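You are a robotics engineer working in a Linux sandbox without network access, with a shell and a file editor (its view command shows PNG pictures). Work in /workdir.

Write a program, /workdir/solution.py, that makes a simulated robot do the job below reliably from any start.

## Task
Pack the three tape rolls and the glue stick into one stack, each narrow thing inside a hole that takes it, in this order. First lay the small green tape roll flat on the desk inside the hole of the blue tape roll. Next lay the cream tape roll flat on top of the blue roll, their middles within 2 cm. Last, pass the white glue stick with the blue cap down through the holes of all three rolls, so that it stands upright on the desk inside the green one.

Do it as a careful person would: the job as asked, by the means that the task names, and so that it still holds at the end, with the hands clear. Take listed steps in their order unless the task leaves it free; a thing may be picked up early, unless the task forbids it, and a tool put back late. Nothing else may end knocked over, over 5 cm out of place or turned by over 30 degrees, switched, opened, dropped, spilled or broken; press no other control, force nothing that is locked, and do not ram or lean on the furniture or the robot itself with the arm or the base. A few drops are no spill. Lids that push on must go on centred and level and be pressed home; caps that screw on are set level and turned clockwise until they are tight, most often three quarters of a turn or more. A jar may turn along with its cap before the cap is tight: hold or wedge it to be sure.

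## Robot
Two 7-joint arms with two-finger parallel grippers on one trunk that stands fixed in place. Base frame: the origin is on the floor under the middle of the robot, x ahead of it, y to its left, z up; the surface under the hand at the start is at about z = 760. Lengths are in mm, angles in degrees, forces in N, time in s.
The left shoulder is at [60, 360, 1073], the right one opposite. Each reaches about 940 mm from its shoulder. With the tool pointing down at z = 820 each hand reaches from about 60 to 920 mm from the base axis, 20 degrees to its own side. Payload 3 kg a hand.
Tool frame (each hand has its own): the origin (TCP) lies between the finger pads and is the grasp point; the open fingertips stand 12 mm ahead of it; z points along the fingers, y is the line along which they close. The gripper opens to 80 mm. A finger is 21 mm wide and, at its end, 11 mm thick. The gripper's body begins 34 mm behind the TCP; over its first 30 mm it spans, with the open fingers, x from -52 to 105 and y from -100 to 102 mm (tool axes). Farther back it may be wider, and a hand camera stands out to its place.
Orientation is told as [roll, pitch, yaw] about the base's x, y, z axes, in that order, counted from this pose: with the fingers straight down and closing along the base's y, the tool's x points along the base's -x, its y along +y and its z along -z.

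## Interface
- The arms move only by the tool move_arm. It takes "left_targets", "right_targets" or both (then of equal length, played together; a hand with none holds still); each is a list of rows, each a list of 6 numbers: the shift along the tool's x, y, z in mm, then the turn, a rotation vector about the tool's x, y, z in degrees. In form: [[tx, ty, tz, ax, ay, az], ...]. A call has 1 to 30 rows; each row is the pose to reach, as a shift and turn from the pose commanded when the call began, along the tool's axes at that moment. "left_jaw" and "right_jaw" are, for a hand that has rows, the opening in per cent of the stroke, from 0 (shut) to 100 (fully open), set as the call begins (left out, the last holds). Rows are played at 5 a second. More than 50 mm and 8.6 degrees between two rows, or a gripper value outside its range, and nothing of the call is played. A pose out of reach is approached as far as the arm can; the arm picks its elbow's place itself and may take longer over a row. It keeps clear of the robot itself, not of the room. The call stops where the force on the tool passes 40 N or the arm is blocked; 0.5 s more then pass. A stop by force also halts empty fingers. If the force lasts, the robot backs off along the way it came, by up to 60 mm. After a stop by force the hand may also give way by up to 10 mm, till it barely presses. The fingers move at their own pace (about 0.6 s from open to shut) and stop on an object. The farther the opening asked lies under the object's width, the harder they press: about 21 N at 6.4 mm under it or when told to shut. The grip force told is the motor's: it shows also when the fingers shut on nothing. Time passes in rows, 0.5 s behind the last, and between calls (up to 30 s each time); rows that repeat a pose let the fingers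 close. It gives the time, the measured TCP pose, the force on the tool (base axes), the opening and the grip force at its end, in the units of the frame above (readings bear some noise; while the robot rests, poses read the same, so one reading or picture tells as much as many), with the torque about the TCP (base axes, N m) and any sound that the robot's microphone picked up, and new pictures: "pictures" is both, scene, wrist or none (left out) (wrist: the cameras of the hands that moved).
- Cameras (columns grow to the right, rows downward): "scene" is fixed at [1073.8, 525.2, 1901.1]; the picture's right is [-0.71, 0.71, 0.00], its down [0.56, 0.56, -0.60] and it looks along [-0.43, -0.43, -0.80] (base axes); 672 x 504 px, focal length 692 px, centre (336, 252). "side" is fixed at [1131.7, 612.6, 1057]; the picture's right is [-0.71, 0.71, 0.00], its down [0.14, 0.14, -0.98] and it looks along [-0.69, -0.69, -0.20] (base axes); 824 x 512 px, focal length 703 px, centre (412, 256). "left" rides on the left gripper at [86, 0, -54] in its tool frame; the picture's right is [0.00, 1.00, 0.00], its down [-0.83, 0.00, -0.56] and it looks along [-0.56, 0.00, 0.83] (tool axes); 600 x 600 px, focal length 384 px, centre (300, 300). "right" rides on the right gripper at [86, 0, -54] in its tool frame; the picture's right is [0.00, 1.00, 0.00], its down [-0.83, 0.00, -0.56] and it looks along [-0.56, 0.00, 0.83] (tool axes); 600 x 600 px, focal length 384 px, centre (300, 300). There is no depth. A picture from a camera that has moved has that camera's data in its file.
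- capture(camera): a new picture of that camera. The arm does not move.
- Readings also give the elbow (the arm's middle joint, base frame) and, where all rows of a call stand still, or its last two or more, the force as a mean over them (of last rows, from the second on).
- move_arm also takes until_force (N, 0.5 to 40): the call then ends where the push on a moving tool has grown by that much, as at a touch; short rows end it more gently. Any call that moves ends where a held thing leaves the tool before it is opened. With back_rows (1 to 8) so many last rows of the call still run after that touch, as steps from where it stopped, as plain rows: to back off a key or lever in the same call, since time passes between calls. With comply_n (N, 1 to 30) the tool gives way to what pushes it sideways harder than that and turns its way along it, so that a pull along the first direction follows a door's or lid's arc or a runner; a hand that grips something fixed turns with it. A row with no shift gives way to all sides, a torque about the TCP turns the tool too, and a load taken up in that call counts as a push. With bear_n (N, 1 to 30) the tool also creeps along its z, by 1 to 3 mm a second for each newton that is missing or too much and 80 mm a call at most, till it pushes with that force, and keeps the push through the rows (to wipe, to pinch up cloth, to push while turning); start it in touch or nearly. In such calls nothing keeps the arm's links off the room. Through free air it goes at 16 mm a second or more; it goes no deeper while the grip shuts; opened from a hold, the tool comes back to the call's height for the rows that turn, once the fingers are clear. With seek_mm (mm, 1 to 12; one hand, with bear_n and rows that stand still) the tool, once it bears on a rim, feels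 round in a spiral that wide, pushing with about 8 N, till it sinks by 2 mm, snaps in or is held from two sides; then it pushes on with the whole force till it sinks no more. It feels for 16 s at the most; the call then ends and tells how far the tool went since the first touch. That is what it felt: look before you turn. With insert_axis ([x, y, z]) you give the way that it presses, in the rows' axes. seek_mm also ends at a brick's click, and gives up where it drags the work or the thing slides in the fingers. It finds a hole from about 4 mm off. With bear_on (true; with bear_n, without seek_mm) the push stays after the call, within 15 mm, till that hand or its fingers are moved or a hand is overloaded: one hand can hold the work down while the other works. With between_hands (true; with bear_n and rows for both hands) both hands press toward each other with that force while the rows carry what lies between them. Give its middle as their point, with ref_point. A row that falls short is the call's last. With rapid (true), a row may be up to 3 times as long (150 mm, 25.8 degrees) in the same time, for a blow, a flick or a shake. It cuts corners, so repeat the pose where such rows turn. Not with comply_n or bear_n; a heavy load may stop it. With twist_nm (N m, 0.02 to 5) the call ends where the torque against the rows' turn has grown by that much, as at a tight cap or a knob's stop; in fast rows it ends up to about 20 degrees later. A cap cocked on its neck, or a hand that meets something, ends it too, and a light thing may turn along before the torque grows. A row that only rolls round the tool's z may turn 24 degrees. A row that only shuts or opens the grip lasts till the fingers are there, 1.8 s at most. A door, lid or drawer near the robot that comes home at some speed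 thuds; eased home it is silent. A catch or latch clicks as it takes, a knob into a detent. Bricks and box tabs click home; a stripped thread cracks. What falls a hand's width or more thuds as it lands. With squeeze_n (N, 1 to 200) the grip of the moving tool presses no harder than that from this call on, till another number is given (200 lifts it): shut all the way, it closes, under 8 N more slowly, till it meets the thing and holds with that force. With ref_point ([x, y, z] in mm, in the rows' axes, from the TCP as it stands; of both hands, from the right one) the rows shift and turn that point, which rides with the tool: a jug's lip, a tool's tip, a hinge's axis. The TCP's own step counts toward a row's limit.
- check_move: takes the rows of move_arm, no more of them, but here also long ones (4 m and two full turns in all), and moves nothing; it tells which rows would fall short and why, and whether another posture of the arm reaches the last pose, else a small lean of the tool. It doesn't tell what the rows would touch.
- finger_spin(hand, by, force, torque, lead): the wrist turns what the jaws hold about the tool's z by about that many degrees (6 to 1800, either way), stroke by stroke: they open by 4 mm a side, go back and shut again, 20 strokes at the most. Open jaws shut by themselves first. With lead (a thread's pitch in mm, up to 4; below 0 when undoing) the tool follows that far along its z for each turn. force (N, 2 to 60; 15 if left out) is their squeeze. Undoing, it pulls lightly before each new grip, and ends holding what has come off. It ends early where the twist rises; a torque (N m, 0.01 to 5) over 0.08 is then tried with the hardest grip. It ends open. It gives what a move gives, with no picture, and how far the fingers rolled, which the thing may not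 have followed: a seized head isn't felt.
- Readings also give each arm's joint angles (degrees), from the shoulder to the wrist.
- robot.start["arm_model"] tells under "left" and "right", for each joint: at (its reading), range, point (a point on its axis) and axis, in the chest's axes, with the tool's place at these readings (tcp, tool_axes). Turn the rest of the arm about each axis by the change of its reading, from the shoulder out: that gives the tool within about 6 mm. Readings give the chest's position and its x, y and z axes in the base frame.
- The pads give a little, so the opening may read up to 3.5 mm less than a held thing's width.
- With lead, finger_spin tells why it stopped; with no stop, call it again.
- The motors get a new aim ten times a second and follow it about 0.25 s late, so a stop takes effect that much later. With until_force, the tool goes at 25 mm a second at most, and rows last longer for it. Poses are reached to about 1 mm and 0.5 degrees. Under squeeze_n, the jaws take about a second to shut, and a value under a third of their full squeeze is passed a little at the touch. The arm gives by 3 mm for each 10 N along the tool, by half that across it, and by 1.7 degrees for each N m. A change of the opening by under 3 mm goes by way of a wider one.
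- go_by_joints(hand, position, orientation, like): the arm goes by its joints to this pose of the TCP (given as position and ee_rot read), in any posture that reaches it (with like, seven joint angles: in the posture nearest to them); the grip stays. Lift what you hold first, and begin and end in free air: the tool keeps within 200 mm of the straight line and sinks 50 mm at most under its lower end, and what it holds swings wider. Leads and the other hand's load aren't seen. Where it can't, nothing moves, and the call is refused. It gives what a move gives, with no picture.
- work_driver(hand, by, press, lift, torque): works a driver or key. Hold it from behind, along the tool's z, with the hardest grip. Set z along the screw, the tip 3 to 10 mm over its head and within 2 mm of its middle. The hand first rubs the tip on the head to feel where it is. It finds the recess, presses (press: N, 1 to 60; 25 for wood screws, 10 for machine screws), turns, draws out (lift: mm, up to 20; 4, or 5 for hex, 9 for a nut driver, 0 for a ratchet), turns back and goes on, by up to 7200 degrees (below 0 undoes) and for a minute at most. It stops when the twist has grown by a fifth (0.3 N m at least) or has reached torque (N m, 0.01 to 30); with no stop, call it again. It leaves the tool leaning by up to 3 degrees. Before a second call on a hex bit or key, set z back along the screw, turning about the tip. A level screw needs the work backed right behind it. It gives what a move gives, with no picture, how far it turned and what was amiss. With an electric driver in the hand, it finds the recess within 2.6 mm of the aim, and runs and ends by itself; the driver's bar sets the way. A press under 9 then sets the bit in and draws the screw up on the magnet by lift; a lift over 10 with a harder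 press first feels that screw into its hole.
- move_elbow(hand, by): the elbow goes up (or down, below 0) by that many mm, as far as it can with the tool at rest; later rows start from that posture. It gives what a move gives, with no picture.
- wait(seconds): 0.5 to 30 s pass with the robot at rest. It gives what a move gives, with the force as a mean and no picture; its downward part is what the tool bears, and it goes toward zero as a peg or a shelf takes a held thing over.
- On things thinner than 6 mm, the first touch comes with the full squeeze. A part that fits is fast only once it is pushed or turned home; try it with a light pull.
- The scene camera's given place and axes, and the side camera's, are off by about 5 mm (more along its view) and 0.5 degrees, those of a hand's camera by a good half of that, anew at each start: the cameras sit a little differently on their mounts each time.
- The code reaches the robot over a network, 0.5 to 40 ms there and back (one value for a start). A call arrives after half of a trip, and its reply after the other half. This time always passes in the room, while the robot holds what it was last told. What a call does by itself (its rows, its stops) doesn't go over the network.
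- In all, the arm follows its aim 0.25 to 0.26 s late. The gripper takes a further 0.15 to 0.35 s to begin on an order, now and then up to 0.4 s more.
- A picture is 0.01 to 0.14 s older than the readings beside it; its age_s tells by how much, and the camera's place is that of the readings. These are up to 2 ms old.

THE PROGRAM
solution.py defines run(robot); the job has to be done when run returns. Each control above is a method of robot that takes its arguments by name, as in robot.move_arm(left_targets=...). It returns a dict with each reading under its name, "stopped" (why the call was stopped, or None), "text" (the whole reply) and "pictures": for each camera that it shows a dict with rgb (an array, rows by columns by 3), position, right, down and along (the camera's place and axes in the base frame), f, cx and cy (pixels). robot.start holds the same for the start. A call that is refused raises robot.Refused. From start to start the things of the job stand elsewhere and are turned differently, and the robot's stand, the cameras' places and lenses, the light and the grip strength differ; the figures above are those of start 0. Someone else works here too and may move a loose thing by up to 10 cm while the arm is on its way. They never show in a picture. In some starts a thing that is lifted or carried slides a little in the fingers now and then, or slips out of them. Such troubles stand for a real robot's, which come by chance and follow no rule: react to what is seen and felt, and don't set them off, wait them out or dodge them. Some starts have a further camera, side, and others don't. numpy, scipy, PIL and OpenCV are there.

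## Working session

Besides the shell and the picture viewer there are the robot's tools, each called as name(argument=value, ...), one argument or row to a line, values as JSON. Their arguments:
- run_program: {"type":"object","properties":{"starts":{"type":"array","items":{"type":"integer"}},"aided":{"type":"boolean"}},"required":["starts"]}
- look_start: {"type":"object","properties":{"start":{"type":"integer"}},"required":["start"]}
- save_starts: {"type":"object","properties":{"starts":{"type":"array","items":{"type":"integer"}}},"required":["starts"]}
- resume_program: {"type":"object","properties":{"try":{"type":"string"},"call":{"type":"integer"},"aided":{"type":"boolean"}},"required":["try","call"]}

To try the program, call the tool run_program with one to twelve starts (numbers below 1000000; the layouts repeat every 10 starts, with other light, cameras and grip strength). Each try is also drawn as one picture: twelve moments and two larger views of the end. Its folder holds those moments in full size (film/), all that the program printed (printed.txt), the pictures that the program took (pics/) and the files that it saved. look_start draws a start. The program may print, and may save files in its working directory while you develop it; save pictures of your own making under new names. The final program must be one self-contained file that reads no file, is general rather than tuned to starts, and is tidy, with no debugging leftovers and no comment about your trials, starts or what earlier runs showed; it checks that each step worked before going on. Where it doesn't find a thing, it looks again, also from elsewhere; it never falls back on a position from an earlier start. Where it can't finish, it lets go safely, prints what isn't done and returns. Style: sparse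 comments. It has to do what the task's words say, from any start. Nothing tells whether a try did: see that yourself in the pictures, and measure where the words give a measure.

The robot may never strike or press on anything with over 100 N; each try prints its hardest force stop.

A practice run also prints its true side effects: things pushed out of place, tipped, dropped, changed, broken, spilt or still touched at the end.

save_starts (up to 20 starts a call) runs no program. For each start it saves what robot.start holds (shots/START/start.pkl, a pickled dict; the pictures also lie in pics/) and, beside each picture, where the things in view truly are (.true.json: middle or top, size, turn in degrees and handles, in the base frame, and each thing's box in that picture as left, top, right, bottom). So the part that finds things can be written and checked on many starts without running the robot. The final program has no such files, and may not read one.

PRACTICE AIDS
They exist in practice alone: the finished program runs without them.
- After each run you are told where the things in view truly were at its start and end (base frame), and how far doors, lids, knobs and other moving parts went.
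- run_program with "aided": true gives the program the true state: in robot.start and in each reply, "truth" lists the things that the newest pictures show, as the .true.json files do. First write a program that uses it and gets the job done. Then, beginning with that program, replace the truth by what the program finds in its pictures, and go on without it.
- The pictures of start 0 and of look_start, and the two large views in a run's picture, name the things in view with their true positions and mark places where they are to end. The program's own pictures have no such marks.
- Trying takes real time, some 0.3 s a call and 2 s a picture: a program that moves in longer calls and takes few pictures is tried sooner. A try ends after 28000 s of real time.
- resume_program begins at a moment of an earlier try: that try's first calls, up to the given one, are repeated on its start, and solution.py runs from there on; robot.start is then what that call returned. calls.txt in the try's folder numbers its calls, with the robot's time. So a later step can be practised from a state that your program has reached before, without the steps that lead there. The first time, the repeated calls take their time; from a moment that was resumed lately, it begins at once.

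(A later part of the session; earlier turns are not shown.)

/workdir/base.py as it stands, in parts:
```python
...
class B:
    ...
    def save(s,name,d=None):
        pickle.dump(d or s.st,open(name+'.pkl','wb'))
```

```bash
cd /workdir/runs/002_start0; ls . pics film; cut -c1-700 printed.txt | grep -v -E '^(right_|chest|left_(el|jo))' | head -70; cat calls.txt | cut -c1-150
```

```text
.:
calls.txt
film
film.png
pics
printed.txt
solution.py

film:
00_0s.png
01_2s.png
02_8s.png
03_13s.png
04_16s.png
05_22s.png
06_25s.png
07_32s.png
08_33s.png
09_38s.png
10_42s.png
11_45s.png

pics:
000_left.json
000_left.png
000_right.json
000_right.png
000_scene.json
000_scene.png
000_side.json
000_side.png
003_left.json
003_left.png
003_scene.json
003_scene.png
004_right.json
004_right.png
006_left.json
006_left.png
006_scene.json
006_scene.png
013_left.json
013_left.png
013_scene.json
013_scene.png
014_right.json
014_right.png
015_side.json
015_side.png
018_left.json
018_left.png
018_scene.json
018_scene.png
019_right.json
019_right.png
024_left.json
024_left.png
024_scene.json
024_scene.png
028_right.json
028_right.png
028_scene.json
028_scene.png
029_right.json
029_right.png
031_right.json
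031_right.png
{'stopped': None, 'text': 'left hand would fall short: row 5, 6 (row 5: the arm would meet the other arm; short by 66.0 mm and 0.0 degrees; no clear posture reaches the last pose from here)', 'left hand would fall short': 'row 5, 6 (row 5: the arm would meet the other arm; short by 66.0 mm and 0.0 degrees; no clear posture reaches the last pose from here)', 'truth': [{'name': 'insulating tape', 'centre': [626.0, 286.0, 769.0], 'size': [62.0, 62.0, 19.0], 'yaw': 1.0, 'tilt': 0, 'foot_top_z': [760.0, 779.0]}, {'name': 'desk top', 'top': [950.0, -150.0, 760.0], 'size': [1200.0, 760.0], 'yaw': -90.0}, {'name': 'masking tape', 'centre': [619.0, -430.0, 772.0], 'size': [112.0, 112.0, 25.0], 'yaw':
{'stopped': None, 'text': 'every row is in reach', 'every row is in reach': '', 'truth': [{'name': 'insulating tape', 'centre': [626.0, 286.0, 769.0], 'size': [62.0, 62.0, 19.0], 'yaw': 1.0, 'tilt': 0, 'foot_top_z': [760.0, 779.0]}, {'name': 'desk top', 'top': [950.0, -150.0, 760.0], 'size': [1200.0, 760.0], 'yaw': -90.0}, {'name': 'masking tape', 'centre': [619.0, -430.0, 772.0], 'size': [112.0, 112.0, 25.0], 'yaw': -31.0, 'tilt': 0, 'foot_top_z': [760.0, 785.0]}, {'name': 'masking tape', 'centre': [620.0, -161.0, 772.0], 'size': [112.0, 112.0, 25.0], 'yaw': -90.0, 'tilt': 0, 'foot_top_z': [760.0, 785.0]}, {'name': 'glue stick', 'centre': [777.0, 155.0, 808.0], 'size': [25.0, 24.0, 97.0], '
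 left t 2.3 aim [626. 286. 850.] got [625.7, 285.5, 849.7] [-0.1, 0.0, -0.2] F [0.4, -0.7, 0.6] [0.04, -0.01, 0.02] gap 0.2 15.2 None
t: 2.3
left_position: [625.7, 285.5, 849.7]
left_ee_rot: [-0.1, 0.0, -0.2]
left_wrist_force: [0.4, -0.7, 0.6]
left_torque: [0.04, -0.01, 0.02]
left_finger_gap: 0.2
left_finger_force: 15.2
left joints allow a turn about the tool's z of: [250.0, -150.0]
 right t 5.5 aim [560  60 850] got [561.4, 58.3, 850.8] [-0.2, 0.0, 90.2] F [0.4, 0.5, 0.8] [0.05, 0.04, 0.01] gap 80.0 0.1 None
 left t 6.4 aim [626. 286. 800.] got [626.5, 286.1, 800.6] [0.0, -0.1, -0.1] F [0.3, 0.1, 0.6] [0.02, -0.01, 0.01] gap 0.2 15.3 None
 left t 8.0 aim [626. 286. 777.] got [626.7, 286.3, 777.1] [0.0, -0.1, -0.1] F [-0.1, -0.9, 0.7] [0.0, -0.04, 0.01] gap 0.2 15.7 None
 left t 9.3 aim [626. 286. 777.] got [626.2, 285.6, 776.0] [-0.3, 0.2, 0.4] F [0.1, -0.1, -0.1] [0.02, -0.04, 0.0] gap 7.7 0.0 None
 left t 10.7 aim [626. 286. 777.] got [625.7, 286.9, 777.4] [0.4, 0.2, -0.1] F [0.4, 0.4, -1.2] [-0.02, 0.04, 0.0] gap 8.1 0.0 None
 left t 12.0 aim [626. 286. 777.] got [625.5, 285.5, 777.2] [0.0, -0.1, -0.1] F [-0.3, -0.9, -0.8] [-0.01, 0.03, -0.01] gap 8.9 0.0 None
 left t 13.3 aim [626. 286. 777.] got [626.4, 286.3, 776.1] [0.0, -0.1, -0.1] F [0.1, 0.4, 0.5] [-0.02, -0.01, 0.0] gap 9.2 0.0 None
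 left t 14.7 aim [626. 286. 777.] got [625.6, 285.9, 777.0] [0.0, -0.1, -0.1] F [0.0, -0.4, -0.4] [0.04, 0.0, 0.01] gap 10.1 0.0 None
t: 14.7
left_position: [625.6, 285.9, 777.0]
left_ee_rot: [0.0, -0.1, -0.1]
left_wrist_force: [0.0, -0.4, -0.4]
left_mean force: [0.37, 0.26, -0.29]
left_torque: [0.04, 0.0, 0.01]
left_finger_gap: 10.1
left_finger_force: 0.0
left joints allow a turn about the tool's z of: [250.0, -90.0]
 left t 16.2 aim [626. 286. 850.] got [626.4, 285.6, 850.0] [-0.3, 0.1, 0.4] F [-0.6, 1.1, -1.2] [-0.04, 0.03, -0.04] gap 10.7 0.0 None
t: 16.2
left_position: [626.4, 285.6, 850.0]
left_ee_rot: [-0.3, 0.1, 0.4]
left_wrist_force: [-0.6, 1.1, -1.2]
left_torque: [-0.04, 0.03, -0.04]
left_finger_gap: 10.7
left_finger_force: 0.0
left joints allow a turn about the tool's z of: [250.0, -130.0]
[{'name': 'insulating tape', 'centre': [626.0, 286.0, 844.0], 'size': [62.0, 62.0, 19.0], 'yaw': 1.0, 'tilt': 0, 'foot_top_z': [834.0, 853.0]}]
t: 21.9
left_position: [626.5, 285.6, 850.1]
left_ee_rot: [-0.3, 0.1, 0.4]
left_wrist_force: [-0.4, 0.3, -1.0]
left_mean force: [-0.02, -0.02, -0.26]
left_torque: [-0.02, 0.04, 0.03]
left_finger_gap: 10.8
left_finger_force: 0.2
 left t 25.1 aim [626. 256. 850.] got [626.6, 256.7, 849.7] [0.2, -0.3, 90.2] F [-0.3, 0.0, -0.8] [-0.01, -0.02, -0.04] gap 10.8 0.1 None
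[{'name': 'insulating tape', 'centre': [626.0, 257.0, 843.0], 'size': [62.0, 62.0, 19.0], 'yaw': 91.0, 'tilt': 0, 'foot_top_z': [833.0, 853.0]}]
 left t 28.3 aim [626. 286. 790.] got [625.4, 285.3, 791.5] [-0.1, 0.0, -0.5] F [0.0, -1.2, 0.8] [0.03, 0.02, -0.01] gap 11.1 0.1 None
 left t 30.0 aim [626. 286. 765.] got [626.4, 285.5, 776.1] [-0.1, 0.0, -0.2] F [-1.2, -0.8, -0.8] [0.01, -0.02, -0.03] gap 11.1 0.1 stopped in row 6 (left hand): the force on the tool changed by as much as was asked; the commanded pose now lies on the row's line, as far along as the tool got
t: 30.0
left_position: [626.4, 285.5, 776.1]
left_ee_rot: [-0.1, 0.0, -0.2]
left_wrist_force: [-1.2, -0.8, -0.8]
left_torque: [0.01, -0.02, -0.03]
left_finger_gap: 11.1
left_finger_force: 0.1
left joints allow a turn about the tool's z of: [250.0, -100.0]
stopped in row 6 (left hand): the force on the tool changed by as much as was asked; the commanded pose now lies on the row's line, as far along as the tool got
 left t 31.6 aim [626.4 285.5 776.1] got [626.3, 285.6, 776.1] [-0.1, 0.0, -0.1] F [0.5, 0.4, 0.2] [0.01, 0.01, -0.01] gap 0.0 16.5 None
 left t 32.9 aim [626. 286. 900.] got [625.4, 285.7, 901.7] [-0.1, 0.0, 0.0] F [0.1, 0.1, -1.8] [0.02, 0.02, -0.02] gap 0.0 16.5 None
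[{'name': 'insulating tape', 'centre': [626.0, 291.0, 895.0], 'size': [62.0, 62.0, 19.0], 'yaw': 0.0, 'tilt': 0, 'foot_top_z': [886.0, 905.0]}]
 right t 36.3 aim [ 560 -100 1000] got [560.7, -101.4, 1000.8] [0.1, -30.1, -0.2] F [0.7, -0.8, 0.0] [-0.05, 0.01, 0.0] gap 80.0 0.0 None
 left t 38.3 aim [ 660  100 1030] got [661.3, 101.6, 1028.4] [0.2, 0.0, 0.1] F [0.1, 0.1, 0.5] [0.04, 0.02, -0.01] gap 15.8 0.1 None
 right t 41.8 aim [ 640  -60 1000] got [639.3, -58.6, 999.5] [-0.3, -49.9, 90.3] F [-0.8, 0.5, 0.2] [0.01, -0.03, -0.02] gap 80.0 0.1 None
 left t 45.0 aim [ 660  100 1030] got [658.9, 98.7, 1029.1] [0.1, 0.0, 90.2] F [0.3, 0.0, 0.2] [-0.01, -0.02, -0.04] gap 15.8 0.1 None
1 0.1 s check_move
2 0.2 s check_move
3 2.3 s move_arm
4 5.5 s move_arm
5 6.4 s move_arm
6 8.0 s move_arm
7 9.3 s move_arm
8 10.7 s move_arm
9 12.0 s move_arm
10 13.3 s move_arm
11 14.7 s move_arm
12 16.2 s move_arm
13 16.3 s capture
14 16.4 s capture
15 21.9 s wait
16 25.1 s move_arm
17 25.1 s capture
18 28.3 s move_arm
19 30.0 s move_arm
20 31.6 s move_arm
21 32.9 s move_arm
22 36.3 s move_arm
23 38.3 s move_arm
24 41.8 s move_arm
25 41.9 s capture
26 45.0 s move_arm
27 45.1 s capture
```

View /workdir/runs/002_start0/film.png

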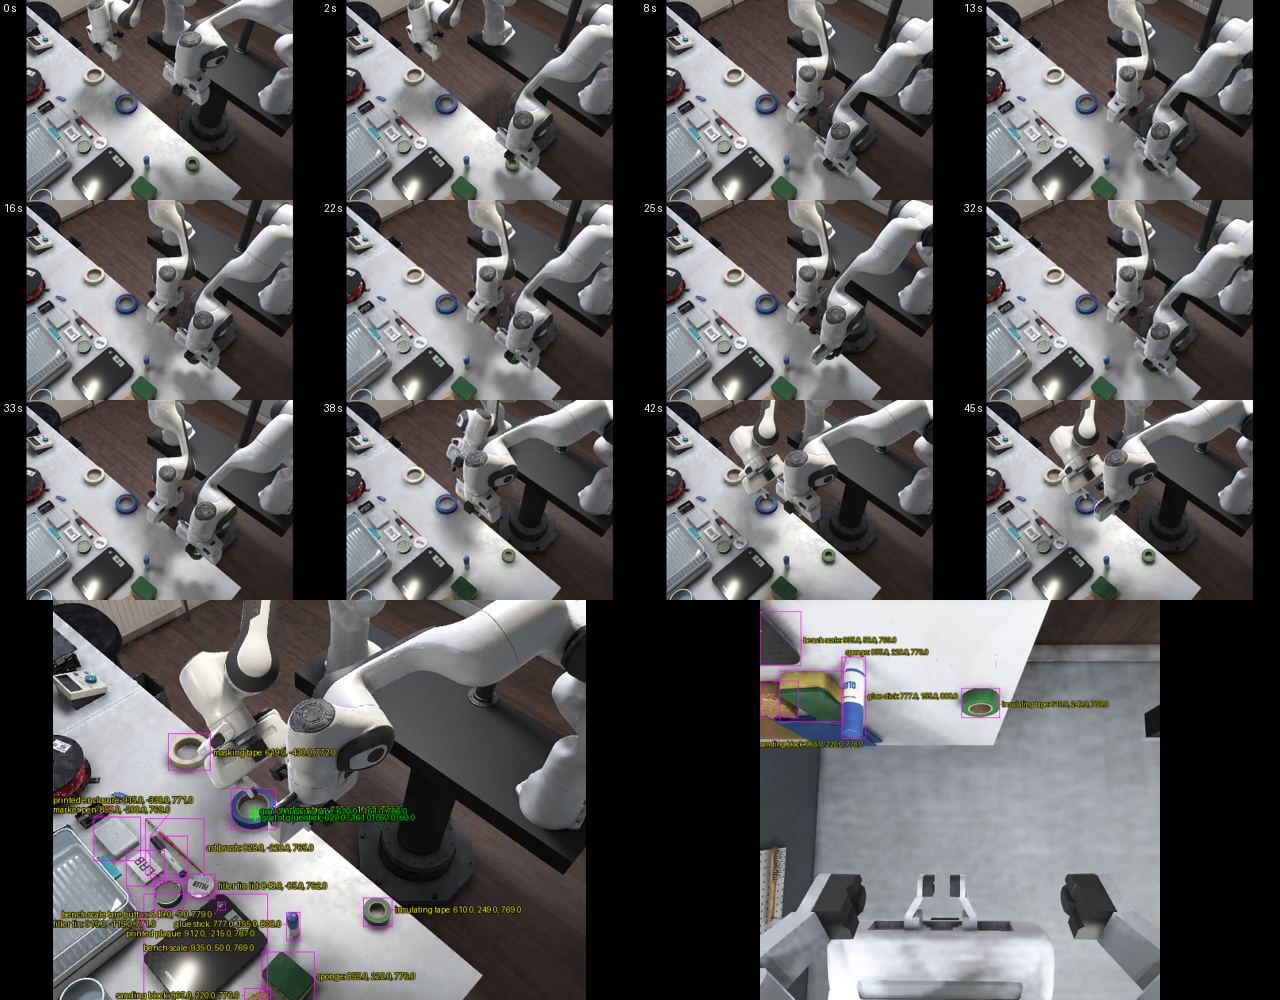

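```bash
cd /workdir/runs/002_start0/pics; python3 - <<'E'
from PIL import Image
ims=[Image.open(f).convert('RGB') for f in ['003_left.png','006_left.png','013_left.png','024_left.png']]
W=Image.new('RGB',(1800,1200))
for i,im in enumerate(ims): W.paste(im,((i%3)*600,(i//3)*600))
W.paste(Image.open('031_right.png').crop((200,380,350,530)).resize((600,600),Image.LANCZOS),(600,600))
W.paste(Image.open('015_side.png').crop((460,240,660,440)).resize((600,600),Image.LANCZOS),(1200,600))
W.save('/workdir/pics/a.png')
E
```

```text
(no output)
```

View /workdir/pics/a.png

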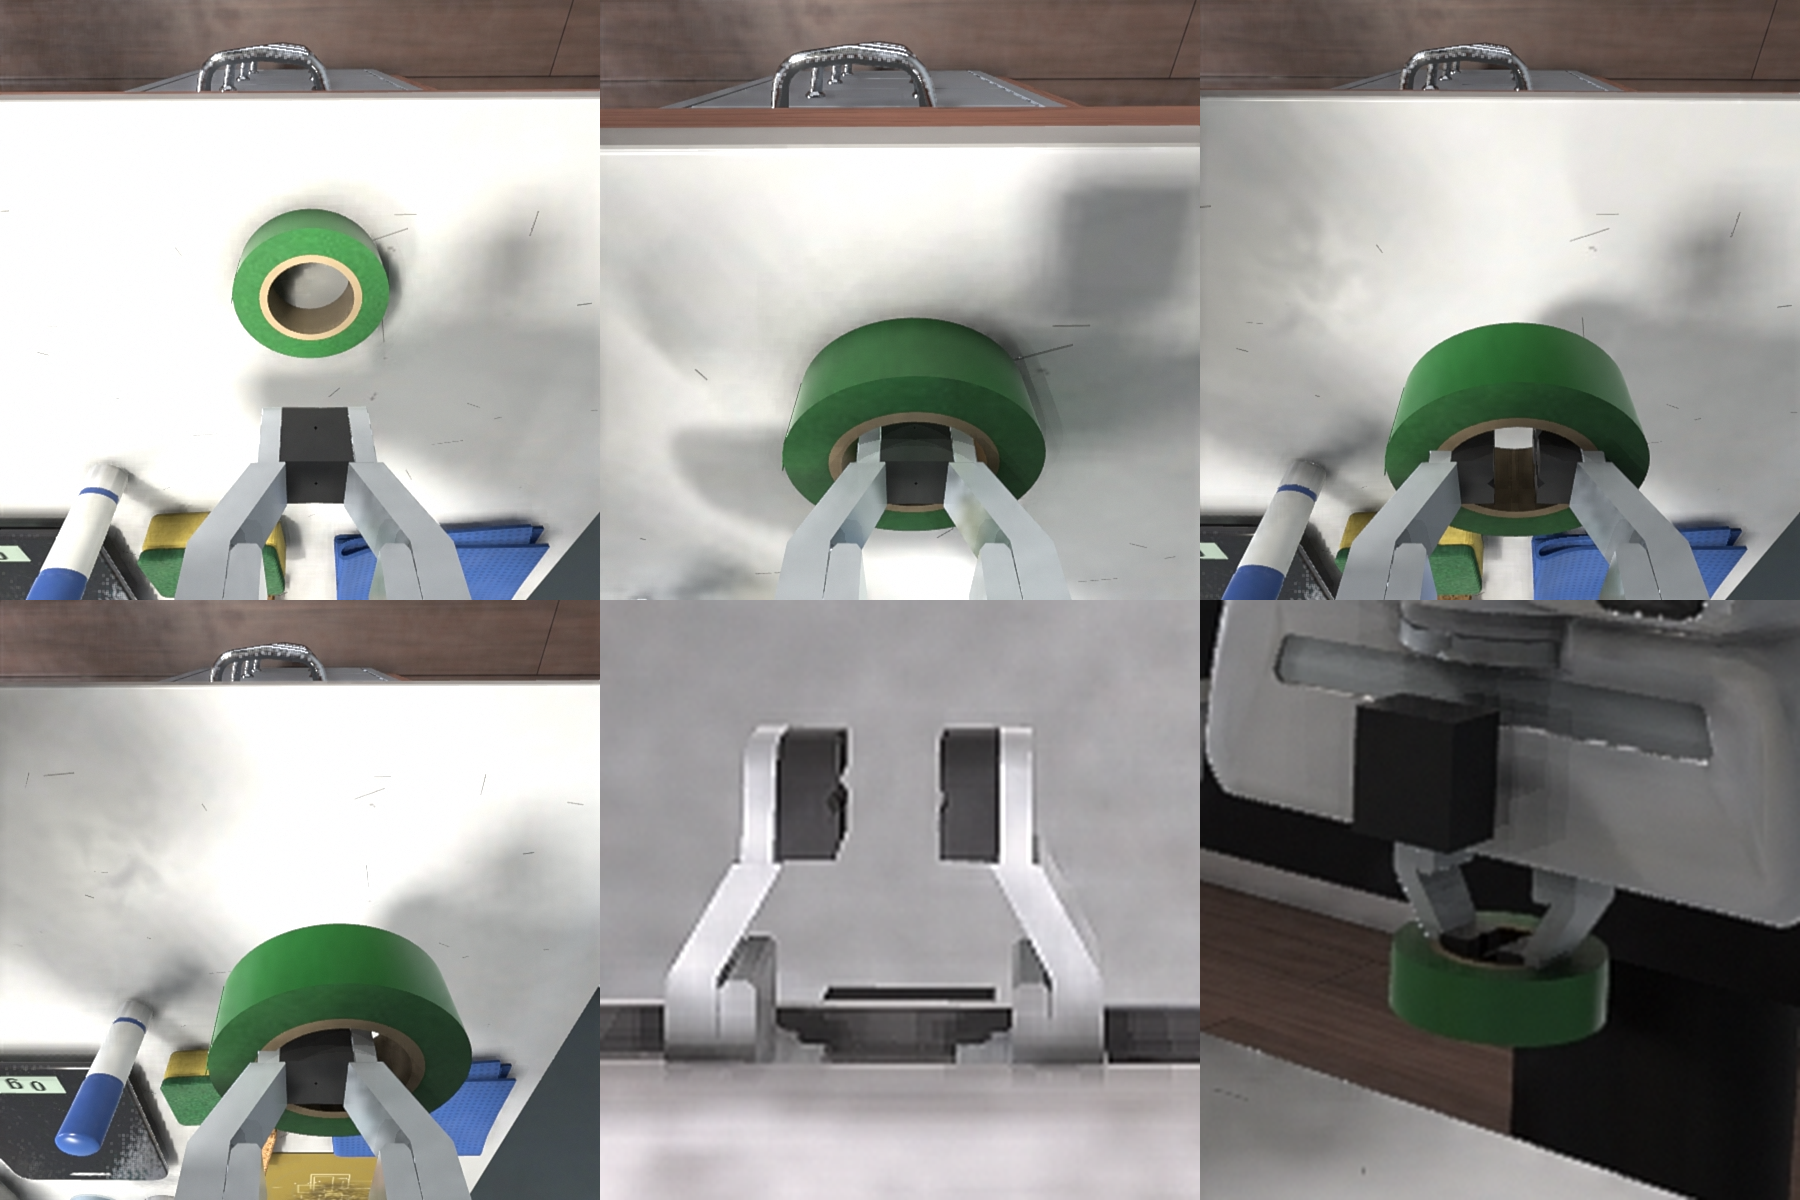

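```bash
cd /workdir; cat > base.py <<'E'
import numpy as np, pickle
from scipy.spatial.transform import Rotation as Rot
R0=np.diag([-1.,1,-1])
def ori(yaw,pitch=0,roll=0): return Rot.from_euler('xyz',[roll,pitch,yaw],degrees=True).as_matrix()@R0
class B:
    def __init__(s,robot):
        s.r=robot; s.st=robot.start; s.n=0; s.cmd={h:s.pose(h) for h in ('left','right')}; s.log=[]
    def pose(s,h):
        return np.array(s.st[h+'_position']),Rot.from_euler('xyz',s.st[h+'_ee_rot'],degrees=True).as_matrix()@R0
    def rows(s,h,p,R,step=35,ang=7,hold=0):
        p0,Ra=s.cmd[h]
        d=Ra.T@(np.array(p,float)-p0); w=Rot.from_matrix(Ra.T@R).as_rotvec(degrees=True)
        n=int(max(1,np.ceil(np.linalg.norm(d)/step),np.ceil(np.linalg.norm(w)/ang)))
        return [list(map(float,np.r_[d,w]*min(1,(i+1)/n))) for i in range(n+hold)]
    def go(s,h,p=None,R=None,jaw=None,step=35,hold=0,tag='',**k):
        p=s.cmd[h][0] if p is None else np.array(p,float)
        R=s.cmd[h][1] if R is None else R
        if jaw is not None: k[h+'_jaw']=jaw
        s.st=t=s.r.move_arm(**{h+'_targets':s.rows(h,p,R,step,hold=hold)},**k)
        if t['stopped']:
            p0=s.cmd[h][0]; u=(p-p0)/max(1e-6,np.linalg.norm(p-p0)); s.cmd[h]=(p0+u*(u@(s.pose(h)[0]-p0)),R)
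        else: s.cmd[h]=(p,R)
        print(tag,h,'t',t['t'],'aim',np.round(p,1),'got',t[h+'_position'],t[h+'_ee_rot'],'F',t[h+'_wrist_force'],'gap',t[h+'_finger_gap'],t[h+'_finger_force'],(t['stopped'] or '')[:60])
        if t.get('pictures'): s.log.append((tag,h,s.cmd[h],dict(t)))
        return t
    def tr(s,w):
        for t in s.st.get('truth',[]):
            if w in t['name']: print('      TRUE',t['name'],t['centre'],t['yaw'],t['tilt'],t['foot_top_z'])
    def T(s,w): return [t for t in s.st['truth'] if w in t['name']]
    def save(s): pickle.dump(s.log,open('log.pkl','wb'))
E
cat base.py > solution.py; cat >> solution.py <<'E'
def run(robot):
    b=B(robot)
    g=np.array(b.T('insul')[0]['centre'])
    for yaw,z,dx,dy in [(0,950,0,0),(0,900,0,0),(0,880,40,-40),(60,880,0,0),(60,950,0,0),(-60,880,0,0),(-60,950,0,0),(0,880,0,0),(0,950,0,0)]:
        b.go('left',[g[0]+dx,g[1]+dy,z],ori(yaw),jaw=0,pictures='wrist',tag='cal')
        if yaw==0 and z==880:
            b.go('left',hold=3,pictures='wrist',tag='cal')
    for j,yaw,sq in [(12,0,200),(14,10,200),(16,20,200),(20,-10,200),(20,-17,6),(30,0,200)]:
        print('=== jaw',j,yaw,sq)
        b.go('left',[g[0],g[1],800],ori(yaw),jaw=0)
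        b.go('left',[g[0],g[1],777],until_force=5,step=5)
        b.go('left',jaw=j,hold=3,squeeze_n=sq)
        b.go('left',[g[0],g[1],800],step=10)
        b.go('left',[g[0],g[1]-100,800])
        b.go('left',[g[0],g[1],800])
        b.go('left',hold=20,pictures='wrist'); b.tr('insul')
        b.go('left',[g[0],g[1],765],until_force=4,step=4)
        b.go('left',jaw=0,hold=3,squeeze_n=200)
        b.go('left',[g[0],g[1],800],step=10,pictures='wrist'); b.tr('insul')
        if b.T('insul')[0]['centre'][2]>772:
            b.go('left',[g[0],g[1],765],until_force=4,step=4)
            b.go('left',R=ori(yaw+20))
            b.go('left',[g[0],g[1],800],step=10,pictures='wrist'); b.tr('insul')
        g=np.array(b.T('insul')[0]['centre'])
    b.save()
E
```

```text
(no output)
```

run_program(
  starts=[0],
  aided=true,
)

```text
start 0: the program ran to its end; ended at 142 s after 71 calls; force stops 0; side effects: none; picture: runs/003_start0/film.png
truly, at the start (base frame, mm): insulating tape middle [626.0, 286.0, 769.0], turned 1.0 degrees; desk top top [950.0, -150.0, 760.0], turned -90.0 degrees; masking tape middle [619.0, -430.0, 772.0], turned -31.0 degrees; masking tape middle [620.0, -161.0, 772.0], turned -90.0 degrees; glue stick middle [777.0, 155.0, 808.0], turned 9.0 degrees; usb stick middle [835.0, -435.0, 764.0], turned -70.0 degrees; art brush middle [828.0, -220.0, 765.0], turned -88.0 degrees; marker pen middle [855.0, -200.0, 769.0], turned -93.0 degrees; printed enclosure middle [915.0, -330.0, 771.0], turned -90.0 degrees; brass nozzle middle [907.0, -435.0, 769.0], turned -90.0 degrees; nozzle dish middle [920.0, -435.0, 767.0], turned 0.0 degrees; printed plaque middle [912.0, -215.0, 767.0], turned -90.0 degrees; brass nozzle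 middle [931.0, -435.0, 769.0], turned -90.0 degrees; sponge middle [855.0, 220.0, 776.0]; filler tin lid middle [848.0, -85.0, 762.0], turned -65.0 degrees; bench scale tare button middle [849.0, -5.0, 779.0], slid to -0.0 (shut 0.0, open 2.0)
truly, at the end (base frame, mm): insulating tape middle [627.0, 286.0, 769.0], turned 2.0 degrees; desk top top [950.0, -150.0, 760.0], turned -90.0 degrees; masking tape middle [619.0, -430.0, 772.0], turned -31.0 degrees; masking tape middle [620.0, -161.0, 772.0], turned -90.0 degrees; glue stick middle [777.0, 155.0, 808.0], turned 9.0 degrees; sponge middle [855.0, 220.0, 776.0]; top cabinet drawer middle [707.0, 250.0, 508.0], slid to 0.0 (shut 0.0, open 335.0); usb stick middle [835.0, -435.0, 764.0], turned -70.0 degrees; art brush middle [828.0, -220.0, 765.0], turned -88.0 degrees; sanding block middle [965.0, 220.0, 776.0], turned -10.0 degrees; bench scale tare button middle [849.0, -5.0, 779.0], slid to -0.0 (shut 0.0, open 2.0); marker pen middle [855.0, -200.0, 769.0], turned -93.0 degrees; bench scale middle [935.0, 50.0, 769.0], turned -90.0 degrees; printed enclosure middle [915.0, -330.0, 771.0], turned -90.0 degrees; brass nozzle middle [907.0, -435.0, 769.0], turned -90.0 degrees; nozzle dish middle [920.0, -435.0, 767.0], turned 0.0 degrees
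truly, parts that move: bench scale tare button slides from 0 (shut) to 2 (open) mm: -0 at the start, -0 to -0 on the way, -0 at the end; top cabinet drawer slides from 0 (shut) to 335 (open) mm: 0 at the start, 0 to 0 on the way, 0 at the end
76.4] [0.1, 0.0, -16.7] F [-0.3, -0.5, 0.5] gap 0.0 2.2 
 left t 106.8 aim [627. 286. 777.] got [627.1, 286.2, 776.4] [0.1, 0.0, -17.2] F [0.2, -0.1, 0.6] gap 8.4 0.0 
 left t 108.0 aim [627. 286. 800.] got [627.6, 286.9, 799.7] [0.1, 0.0, -17.2] F [-0.6, 0.5, -0.4] gap 8.4 0.1 
 left t 109.1 aim [627. 186. 800.] got [626.7, 186.7, 799.1] [0.1, 0.1, -17.1] F [-0.5, -0.5, -0.3] gap 8.4 0.0 
 left t 110.3 aim [627. 286. 800.] got [626.4, 285.6, 799.6] [-0.1, -0.1, -17.2] F [-0.2, -0.7, -0.1] gap 8.5 0.1 
 left t 115.0 aim [627. 286. 800.] got [626.9, 286.2, 799.4] [0.0, 0.0, -17.1] F [0.7, 0.1, -0.6] gap 8.5 0.1 
      TRUE insulating tape [627.0, 286.0, 793.0] 3.0 0 [783.0, 802.0]
 left t 117.2 aim [627. 286. 765.] got [627.4, 286.0, 776.6] [0.0, 0.0, -17.1] F [-0.3, 0.1, -0.4] gap 8.5 0.1 stopped in row 8 (left hand): the force on the tool changed 
 left t 118.7 aim [627.  286.  776.6] got [627.4, 286.1, 776.6] [0.1, 0.0, -17.1] F [-0.2, -0.1, -0.1] gap 0.0 14.6 
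 left t 119.8 aim [627. 286. 800.] got [628.0, 285.7, 799.9] [0.1, 0.0, -17.1] F [0.0, -0.4, 0.1] gap 0.0 14.3 
      TRUE insulating tape [627.0, 286.0, 769.0] 3.0 0 [760.0, 779.0]
=== jaw 30 0 200
 left t 121.0 aim [627. 286. 800.] got [627.9, 286.5, 800.2] [-0.1, 0.0, 0.1] F [-0.6, -0.9, -0.6] gap 0.0 14.0 
 left t 122.5 aim [627. 286. 777.] got [627.3, 286.5, 777.0] [-0.1, 0.0, -0.1] F [-0.8, -0.2, -0.2] gap 0.0 14.0 
 left t 128.7 aim [627. 286. 777.] got [627.3, 286.5, 777.0] [-0.1, 0.0, -0.1] F [0.1, 0.0, -0.8] gap 9.4 0.0 
 left t 129.8 aim [627. 286. 800.] got [627.2, 285.1, 801.0] [-0.1, 0.0, -0.1] F [0.2, -0.9, -1.0] gap 9.5 0.1 
 left t 130.9 aim [627. 186. 800.] got [627.0, 185.9, 798.3] [0.1, 0.1, -0.1] F [0.2, 1.0, -0.1] gap 9.5 0.1 
 left t 132.1 aim [627. 286. 800.] got [625.8, 284.9, 799.1] [-0.2, 0.0, -0.2] F [0.6, -0.1, 0.3] gap 9.5 0.0 
 left t 136.8 aim [627. 286. 800.] got [626.1, 285.8, 798.7] [-0.1, 0.0, -0.1] F [0.2, 0.4, -1.0] gap 9.9 0.1 
      TRUE insulating tape [626.0, 286.0, 791.0] 3.0 0 [782.0, 801.0]
 left t 139.0 aim [627. 286. 765.] got [626.9, 285.9, 777.1] [-0.1, 0.0, -0.1] F [-0.1, 0.0, 0.7] gap 10.0 0.0 stopped in row 8 (left hand): the force on the tool changed 
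 left t 140.5 aim [627.  286.  777.1] got [626.9, 285.9, 777.1] [-0.1, 0.0, -0.1] F [-0.3, 0.6, 0.7] gap 0.2 16.4 
 left t 141.7 aim [627. 286. 800.] got [626.9, 286.7, 800.4] [-0.1, 0.1, -0.1] F [-0.3, -0.3, -0.2] gap 0.2 16.7 
      TRUE insulating tape [627.0, 286.0, 769.0] 2.0 0 [760.0, 779.0]
```

```bash
cd /workdir/runs/003_start0; ls; cut -c1-170 printed.txt | sed 's/ left t//' | awk 'NR<=12 || /TRUE|===/ || NR%10==5 || NR%10==0' | head -70; python3 - <<'E'
import pickle,numpy as np
from scipy.spatial.transform import Rotation as Rot
R0=np.diag([-1.,1,-1])
for tag,h,cmd,t in pickle.load(open('log.pkl','rb')):
    p=np.array(t[h+'_position']);R=Rot.from_euler('xyz',t[h+'_ee_rot'],degrees=True).as_matrix()@R0
    c=t['pictures'][h]
    print(tag,np.round(p-cmd[0],1),np.round(R.T@(c['position']-p),2),np.round(cmd[1].T@(c['position']-cmd[0]),2),np.round(R.T@c['along'],4),np.round(R.T@c['right'],4),c['age_s'])
E
```

```text
calls.txt
film
film.png
log.pkl
pics
printed.txt
solution.py
cal 1.8 aim [626. 286. 950.] got [624.5, 287.9, 948.5] [0.0, 0.1, -0.1] F [-0.2, 0.6, 1.0] gap 0.2 15.6 
cal 2.7 aim [626. 286. 900.] got [626.6, 286.8, 899.0] [0.1, 0.0, -0.1] F [0.5, -1.1, 0.2] gap 0.2 15.5 
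cal 3.7 aim [666. 246. 880.] got [666.9, 246.3, 879.9] [0.2, 0.1, -0.1] F [0.1, 0.0, 0.7] gap 0.2 15.8 
cal 5.0 aim [666. 246. 880.] got [666.8, 246.4, 879.2] [0.1, 0.0, -0.1] F [-0.3, -0.8, 0.5] gap 0.2 15.6 
cal 7.5 aim [626. 286. 880.] got [626.0, 286.3, 880.3] [0.0, -0.1, 60.0] F [-0.4, -0.3, -1.1] gap 0.2 15.5 
cal 8.5 aim [626. 286. 950.] got [626.9, 288.7, 949.3] [0.0, -0.2, 59.9] F [0.8, -0.8, -0.8] gap 0.2 15.1 
cal 12.7 aim [626. 286. 880.] got [626.0, 286.0, 879.5] [0.0, 0.0, -60.1] F [-0.7, -0.3, -0.1] gap 0.2 15.1 
cal 13.6 aim [626. 286. 950.] got [626.2, 284.2, 948.6] [0.0, 0.0, -60.0] F [0.1, 0.5, 0.0] gap 0.2 15.5 
cal 16.0 aim [626. 286. 880.] got [626.1, 286.0, 879.4] [-0.1, 0.2, 0.2] F [-0.2, 1.2, 1.0] gap 0.2 15.7 
cal 17.3 aim [626. 286. 880.] got [626.1, 286.2, 879.5] [-0.1, 0.2, 0.0] F [0.4, 1.1, -0.7] gap 0.2 15.5 
cal 18.3 aim [626. 286. 950.] got [627.1, 286.9, 949.8] [-0.1, 0.2, 0.0] F [0.0, 0.7, -0.4] gap 0.2 15.5 
=== jaw 12 0 200
 23.1 aim [626. 286. 777.] got [626.6, 285.7, 776.9] [-0.1, 0.2, 0.0] F [-0.7, -0.8, -0.4] gap 8.3 0.0 
      TRUE insulating tape [626.0, 287.0, 792.0] 2.0 0 [783.0, 802.0]
      TRUE insulating tape [626.0, 286.0, 769.0] 2.0 0 [760.0, 779.0]
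=== jaw 14 10 200
 42.7 aim [626. 186. 800.] got [625.2, 186.9, 800.4] [0.0, 0.1, 10.0] F [-0.4, 0.5, 0.5] gap 7.9 0.0 
      TRUE insulating tape [628.0, 287.0, 793.0] 2.0 0 [783.0, 802.0]
 52.5 aim [626.  286.  776.1] got [626.1, 286.0, 776.1] [-0.1, 0.1, 9.9] F [-0.1, -0.5, 0.2] gap 0.0 6.2 
      TRUE insulating tape [626.0, 286.0, 769.0] 2.0 0 [760.0, 779.0]
=== jaw 16 20 200
 56.2 aim [626. 286. 777.] got [626.5, 286.5, 776.7] [-0.2, 0.1, 19.9] F [0.9, 0.0, 0.0] gap 0.0 6.0 
 70.6 aim [626. 286. 800.] got [628.9, 286.1, 800.2] [0.0, 0.1, 20.0] F [-0.7, -0.3, -0.5] gap 8.1 0.1 
      TRUE insulating tape [628.0, 286.0, 793.0] 2.0 0 [783.0, 803.0]
      TRUE insulating tape [627.0, 286.0, 769.0] 2.0 0 [760.0, 779.0]
=== jaw 20 -10 200
 86.0 aim [627. 286. 800.] got [627.1, 285.5, 800.5] [0.2, 0.1, -9.9] F [0.9, -0.5, 0.0] gap 8.5 0.0 
      TRUE insulating tape [628.0, 285.0, 794.0] 3.0 0 [784.0, 803.0]
 95.3 aim [627. 286. 765.] got [627.5, 285.6, 777.1] [0.1, 0.0, -9.9] F [-0.6, 0.9, 0.1] gap 8.6 0.0 stopped in row 8 (left hand): the force on the tool changed 
      TRUE insulating tape [627.0, 286.0, 769.0] 3.0 0 [760.0, 779.0]
=== jaw 20 -17 6
 99.2 aim [627. 286. 800.] got [627.1, 286.0, 799.0] [0.1, 0.0, -16.8] F [0.5, -0.2, 0.1] gap 0.0 1.8 
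 110.3 aim [627. 286. 800.] got [626.4, 285.6, 799.6] [-0.1, -0.1, -17.2] F [-0.2, -0.7, -0.1] gap 8.5 0.1 
      TRUE insulating tape [627.0, 286.0, 793.0] 3.0 0 [783.0, 802.0]
 119.8 aim [627. 286. 800.] got [628.0, 285.7, 799.9] [0.1, 0.0, -17.1] F [0.0, -0.4, 0.1] gap 0.0 14.3 
      TRUE insulating tape [627.0, 286.0, 769.0] 3.0 0 [760.0, 779.0]
=== jaw 30 0 200
 128.7 aim [627. 286. 777.] got [627.3, 286.5, 777.0] [-0.1, 0.0, -0.1] F [0.1, 0.0, -0.8] gap 9.4 0.0 
      TRUE insulating tape [626.0, 286.0, 791.0] 3.0 0 [782.0, 801.0]
      TRUE insulating tape [627.0, 286.0, 769.0] 2.0 0 [760.0, 779.0]
cal [-1.5  1.9 -1.5] [ 85.29   0.25 -53.85] [ 86.7   2.3 -52.5] [-5.630e-01 -1.000e-04  8.264e-01] [3.e-04 1.e+00 4.e-04] 0.019
cal [ 0.6  0.8 -1. ] [ 85.3    0.25 -54.  ] [ 84.7   1.1 -53. ] [-5.629e-01  7.000e-04  8.265e-01] [ 1.1e-03  1.0e+00 -1.0e-04] 0.045
cal [ 0.9  0.3 -0.1] [ 8.539e+01  4.000e-02 -5.375e+01] [ 84.4   0.3 -53.8] [-0.5632 -0.      0.8263] [1.1e-03 1.0e+00 7.0e-04] 0.037
cal [ 0.8  0.4 -0.8] [ 8.51e+01 -5.00e-02 -5.39e+01] [ 84.3   0.4 -53.1] [-5.628e-01  4.000e-04  8.265e-01] [9.e-04 1.e+00 0.e+00] 0.02
cal [0.  0.3 0.3] [ 85.61  -0.75 -53.85] [ 85.45  -0.6  -54.  ] [-5.634e-01  5.000e-04  8.262e-01] [1.500e-03 9.999e-01 3.000e-04] 0.028
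cal [ 0.9  2.7 -0.7] [ 85.21  -0.84 -54.  ] [ 82.61  -0.12 -53.  ] [-5.621e-01  8.000e-04  8.271e-01] [1.6000e-03 1.0001e+00 1.0000e-04] 0.03
cal [ 0.   0.  -0.5] [ 85.84   0.57 -54.2 ] [ 85.84   0.72 -53.7 ] [-0.5617  0.0022  0.8274] [ 0.0016  1.     -0.0016] 0.044
cal [ 0.2 -1.8 -1.4] [ 85.74   0.89 -53.9 ] [ 84.08   0.16 -52.5 ] [-0.5618  0.0011  0.8272] [ 1.4000e-03  1.0001e+00 -5.0000e-04] 0.036
cal [ 0.1  0.  -0.6] [ 85.19  -0.1  -53.5 ] [ 84.9  -0.3 -53.2] [-0.563   0.0013  0.8264] [ 1.8e-03  1.0e+00 -4.0e-04] 0.028
cal [ 0.1  0.2 -0.5] [ 8.529e+01  1.000e-02 -5.370e+01] [ 85.    0.3 -53.5] [-0.5633  0.0013  0.8262] [ 1.5e-03  1.0e+00 -5.0e-04] 0.043
cal [ 1.1  0.9 -0.2] [ 85.39   0.41 -53.8 ] [ 84.1   1.4 -53.9] [-0.5634  0.0014  0.8261] [ 1.5e-03  1.0e+00 -7.0e-04] 0.026
 [ 0.5  1.3 -0.2] [ 85.39   0.41 -53.7 ] [ 84.7   1.8 -53.8] [-0.5635  0.0011  0.8261] [ 1.5e-03  1.0e+00 -3.0e-04] 0.045
 [-0.4  0.7 -0.5] [ 85.39  -0.29 -54.05] [ 85.7   0.5 -53.7] [-0.5624  0.0013  0.8269] [ 1.5e-03  1.0e+00 -5.0e-04] 0.028
 [ 1.6  1.5 -0.5] [ 8.525e+01 -5.000e-02 -5.385e+01] [ 83.32   1.39 -53.5 ] [-5.622e-01  5.000e-04  8.270e-01] [1.3e-03 1.0e+00 3.0e-04] 0.028
 [-0.4 -0.1 -0.2] [ 8.543e+01  8.000e-02 -5.365e+01] [ 85.75   0.3  -53.6 ] [-5.627e-01  1.000e-04  8.266e-01] [9.000e-04 9.999e-01 5.000e-04] 0.044
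 [2.9 0.1 0.2] [ 85.2   -0.21 -53.55] [ 82.34  -1.1  -53.9 ] [-5.632e-01  6.000e-04  8.262e-01] [1.0000e-03 1.0001e+00 0.0000e+00] 0.02
 [ 0.1  0.5 -0.2] [ 85.55  -0.26 -54.  ] [ 85.28   0.18 -53.8 ] [-5.625e-01  2.000e-04  8.268e-01] [8.e-04 1.e+00 3.e-04] 0.026
 [ 1.8 -1.6  0.9] [ 85.62   0.38 -54.1 ] [ 83.57  -1.13 -55.  ] [-5.626e-01  6.000e-04  8.268e-01] [ 8.0000e-04  1.0001e+00 -3.0000e-04] 0.029
 [ 0.2 -0.4 -0.5] [ 85.38   0.12 -53.7 ] [ 85.11  -0.49 -53.2 ] [-5.632e-01  8.000e-04  8.263e-01] [0.0014 0.9999 0.    ] 0.038
 [-0.1  0.2 -0.6] [ 85.49   0.38 -54.  ] [ 85.64   0.69 -53.4 ] [-5.632e-01  8.000e-04  8.263e-01] [ 8.e-04  1.e+00 -5.e-04] 0.035
 [ 1.  -0.3 -0.1] [ 85.68   0.41 -53.8 ] [ 84.64   0.48 -53.7 ] [-5.633e-01  4.000e-04  8.262e-01] [9.e-04 1.e+00 2.e-04] 0.041
 [-0.9 -0.2 -1.3] [ 8.50e+01  6.00e-02 -5.36e+01] [ 85.9   0.1 -52.3] [-5.630e-01  7.000e-04  8.266e-01] [ 4.e-04  1.e+00 -6.e-04] 0.027
 [-0.1  0.7  0.4] [ 85.59   0.16 -53.85] [ 85.6   1.1 -54.4] [-0.5633  0.0011  0.8262] [ 9.e-04  1.e+00 -6.e-04] 0.02
```

```bash
cd /workdir; cat > t1.py <<'E'
import pickle,numpy as np,cv2
from scipy.spatial.transform import Rotation as Rot
from scipy.optimize import least_squares
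from scipy import ndimage as ndi
R0=np.diag([-1.,1,-1])
def proj(cam,P):
    d=(P-cam[0])@cam[1]; return 383.8*d[...,:2]/d[...,2:]+300
def onz(cam,uv,z):
    d=np.c_[(uv-300)/383.8,np.ones(len(uv))]@cam[1].T
    return cam[0]+d*((z-cam[0][2])/d[:,2:])
def edges(cam,F,c,z,r,w):
    a=np.linspace(0,2*np.pi,90,endpoint=False);u=np.c_[np.cos(a),np.sin(a),0*a]
    t=np.arange(-w,w+.01,.1)
    uv=proj(cam,np.r_[c,z]+u[:,None]*(r+t)[None,:,None])
    pr=ndi.map_coordinates(F,[uv[...,1]-.5,uv[...,0]-.5],order=1)
    g=ndi.gaussian_filter1d(pr,4,axis=1,order=1);k=g.argmax(1)
    return uv[np.arange(90),k]
L=[l for l in pickle.load(open('runs/003_start0/log.pkl','rb')) if l[0]=='cal']
V=[]
for tag,h,cmd,t in L:
    p=t['pictures'][h];cam=(p['position'],np.c_[p['right'],p['down'],p['along']])
    im=p['rgb'].astype(np.float32);F=im[...,1]-im[...,0]
    c=np.array([626.,286]);r=20.5
    for w in (8,3,1.5):
        uv=edges(cam,F,c,779,r,w);P=onz(cam,uv,779)[:,:2]
        s=least_squares(lambda x:np.linalg.norm(P-x[:2],axis=1)-x[2],np.r_[c,r],loss='cauchy',f_scale=.3);c=s.x[:2];r=s.x[2]
    print(np.round(s.x,2),np.std(s.fun).round(2))
    tp=np.array(t[h+'_position']);R=Rot.from_euler('xyz',t[h+'_ee_rot'],degrees=True).as_matrix()@R0
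    M=np.array([[0,-.8265,-.563],[1,0,0],[0,-.563,.8265]])
    V.append((cam,(tp+R@[86,0,-54],R@M),uv))
for m in (0,1):
    def res(x,full=False):
        out=[]
        for v in V:
            cam=v[m];cam=(cam[0]+cam[1]@x[:3],cam[1]@Rot.from_rotvec(x[3:6],degrees=True).as_matrix())
            P=onz(cam,v[2],779)[:,:2]
            s=np.linalg.lstsq(np.c_[2*P,np.ones(90)],(P**2).sum(1),rcond=None)[0]
            r=np.sqrt(s[2]+s[0]**2+s[1]**2)
            out.append([s[0]-x[6],s[1]-x[7],(r-x[8])*3])
        out=np.array(out)
        if full: return out
        return np.r_[out.ravel()/.2,x[:3]/3,x[3:6]/.35]
    s=least_squares(res,np.r_[np.zeros(6),626,286,20.5]);print(np.round(s.x,2));print(res(s.x,True).round(2).T)
E
python3 t1.py; python3 - <<'E'
from PIL import Image
W=Image.new('RGB',(1800,800))
W.paste(Image.open('/workdir/shots/6/pics/000_left.png').crop((180,150,330,300)).resize((600,600),Image.LANCZOS),(0,0))
W.paste(Image.open('/workdir/shots/0/pics/000_side.png').crop((280,340,385,480)).resize((600,800),Image.LANCZOS),(600,0))
W.paste(Image.open('/workdir/runs/002_start0/pics/024_left.png').crop((20,370,200,600)).resize((600,767),Image.LANCZOS),(1200,0))
W.save('/workdir/pics/a.png')
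E
```

```text
[626.54 290.14  20.47] 0.05
[626.73 289.95  20.46] 0.05
[626.52 289.5   20.37] 0.03
[626.57 289.44  20.34] 0.03
[623.15 287.3   20.37] 0.04
[623.33 287.66  20.47] 0.05
[629.86 288.97  20.31] 0.03
[629.84 288.87  20.39] 0.04
[626.03 289.82  20.35] 0.04
[626.05 289.95  20.38] 0.06
[626.18 290.49  20.43] 0.05
[-3.1800e+00  7.7000e-01 -1.5800e+00 -5.0000e-02 -1.9000e-01  4.0000e-02
  6.2703e+02  2.8628e+02  2.0600e+01]
[[ 0.18  0.51 -0.03  0.02 -0.2  -0.01  0.07 -0.22 -0.07 -0.06 -0.19]
 [-0.05 -0.11  0.02 -0.03 -0.05 -0.02  0.05  0.09 -0.17 -0.04  0.31]
 [ 0.1   0.23 -0.06 -0.15  0.02  0.09 -0.14 -0.14 -0.02  0.06 -0.01]]
[-3.8600e+00  4.9000e-01 -1.0500e+00 -2.0000e-02  2.0000e-02 -5.0000e-02
  6.2604e+02  2.8596e+02  2.0550e+01]
[[ 0.2   0.47  0.11 -0.1  -0.14 -0.11  0.01 -0.21  0.01 -0.07 -0.17]
 [ 0.15 -0.19  0.09 -0.01 -0.11 -0.01  0.12  0.02 -0.04 -0.03 -0.  ]
 [ 0.12  0.16  0.01 -0.15 -0.04  0.1  -0.24 -0.09  0.07  0.06  0.01]]
```

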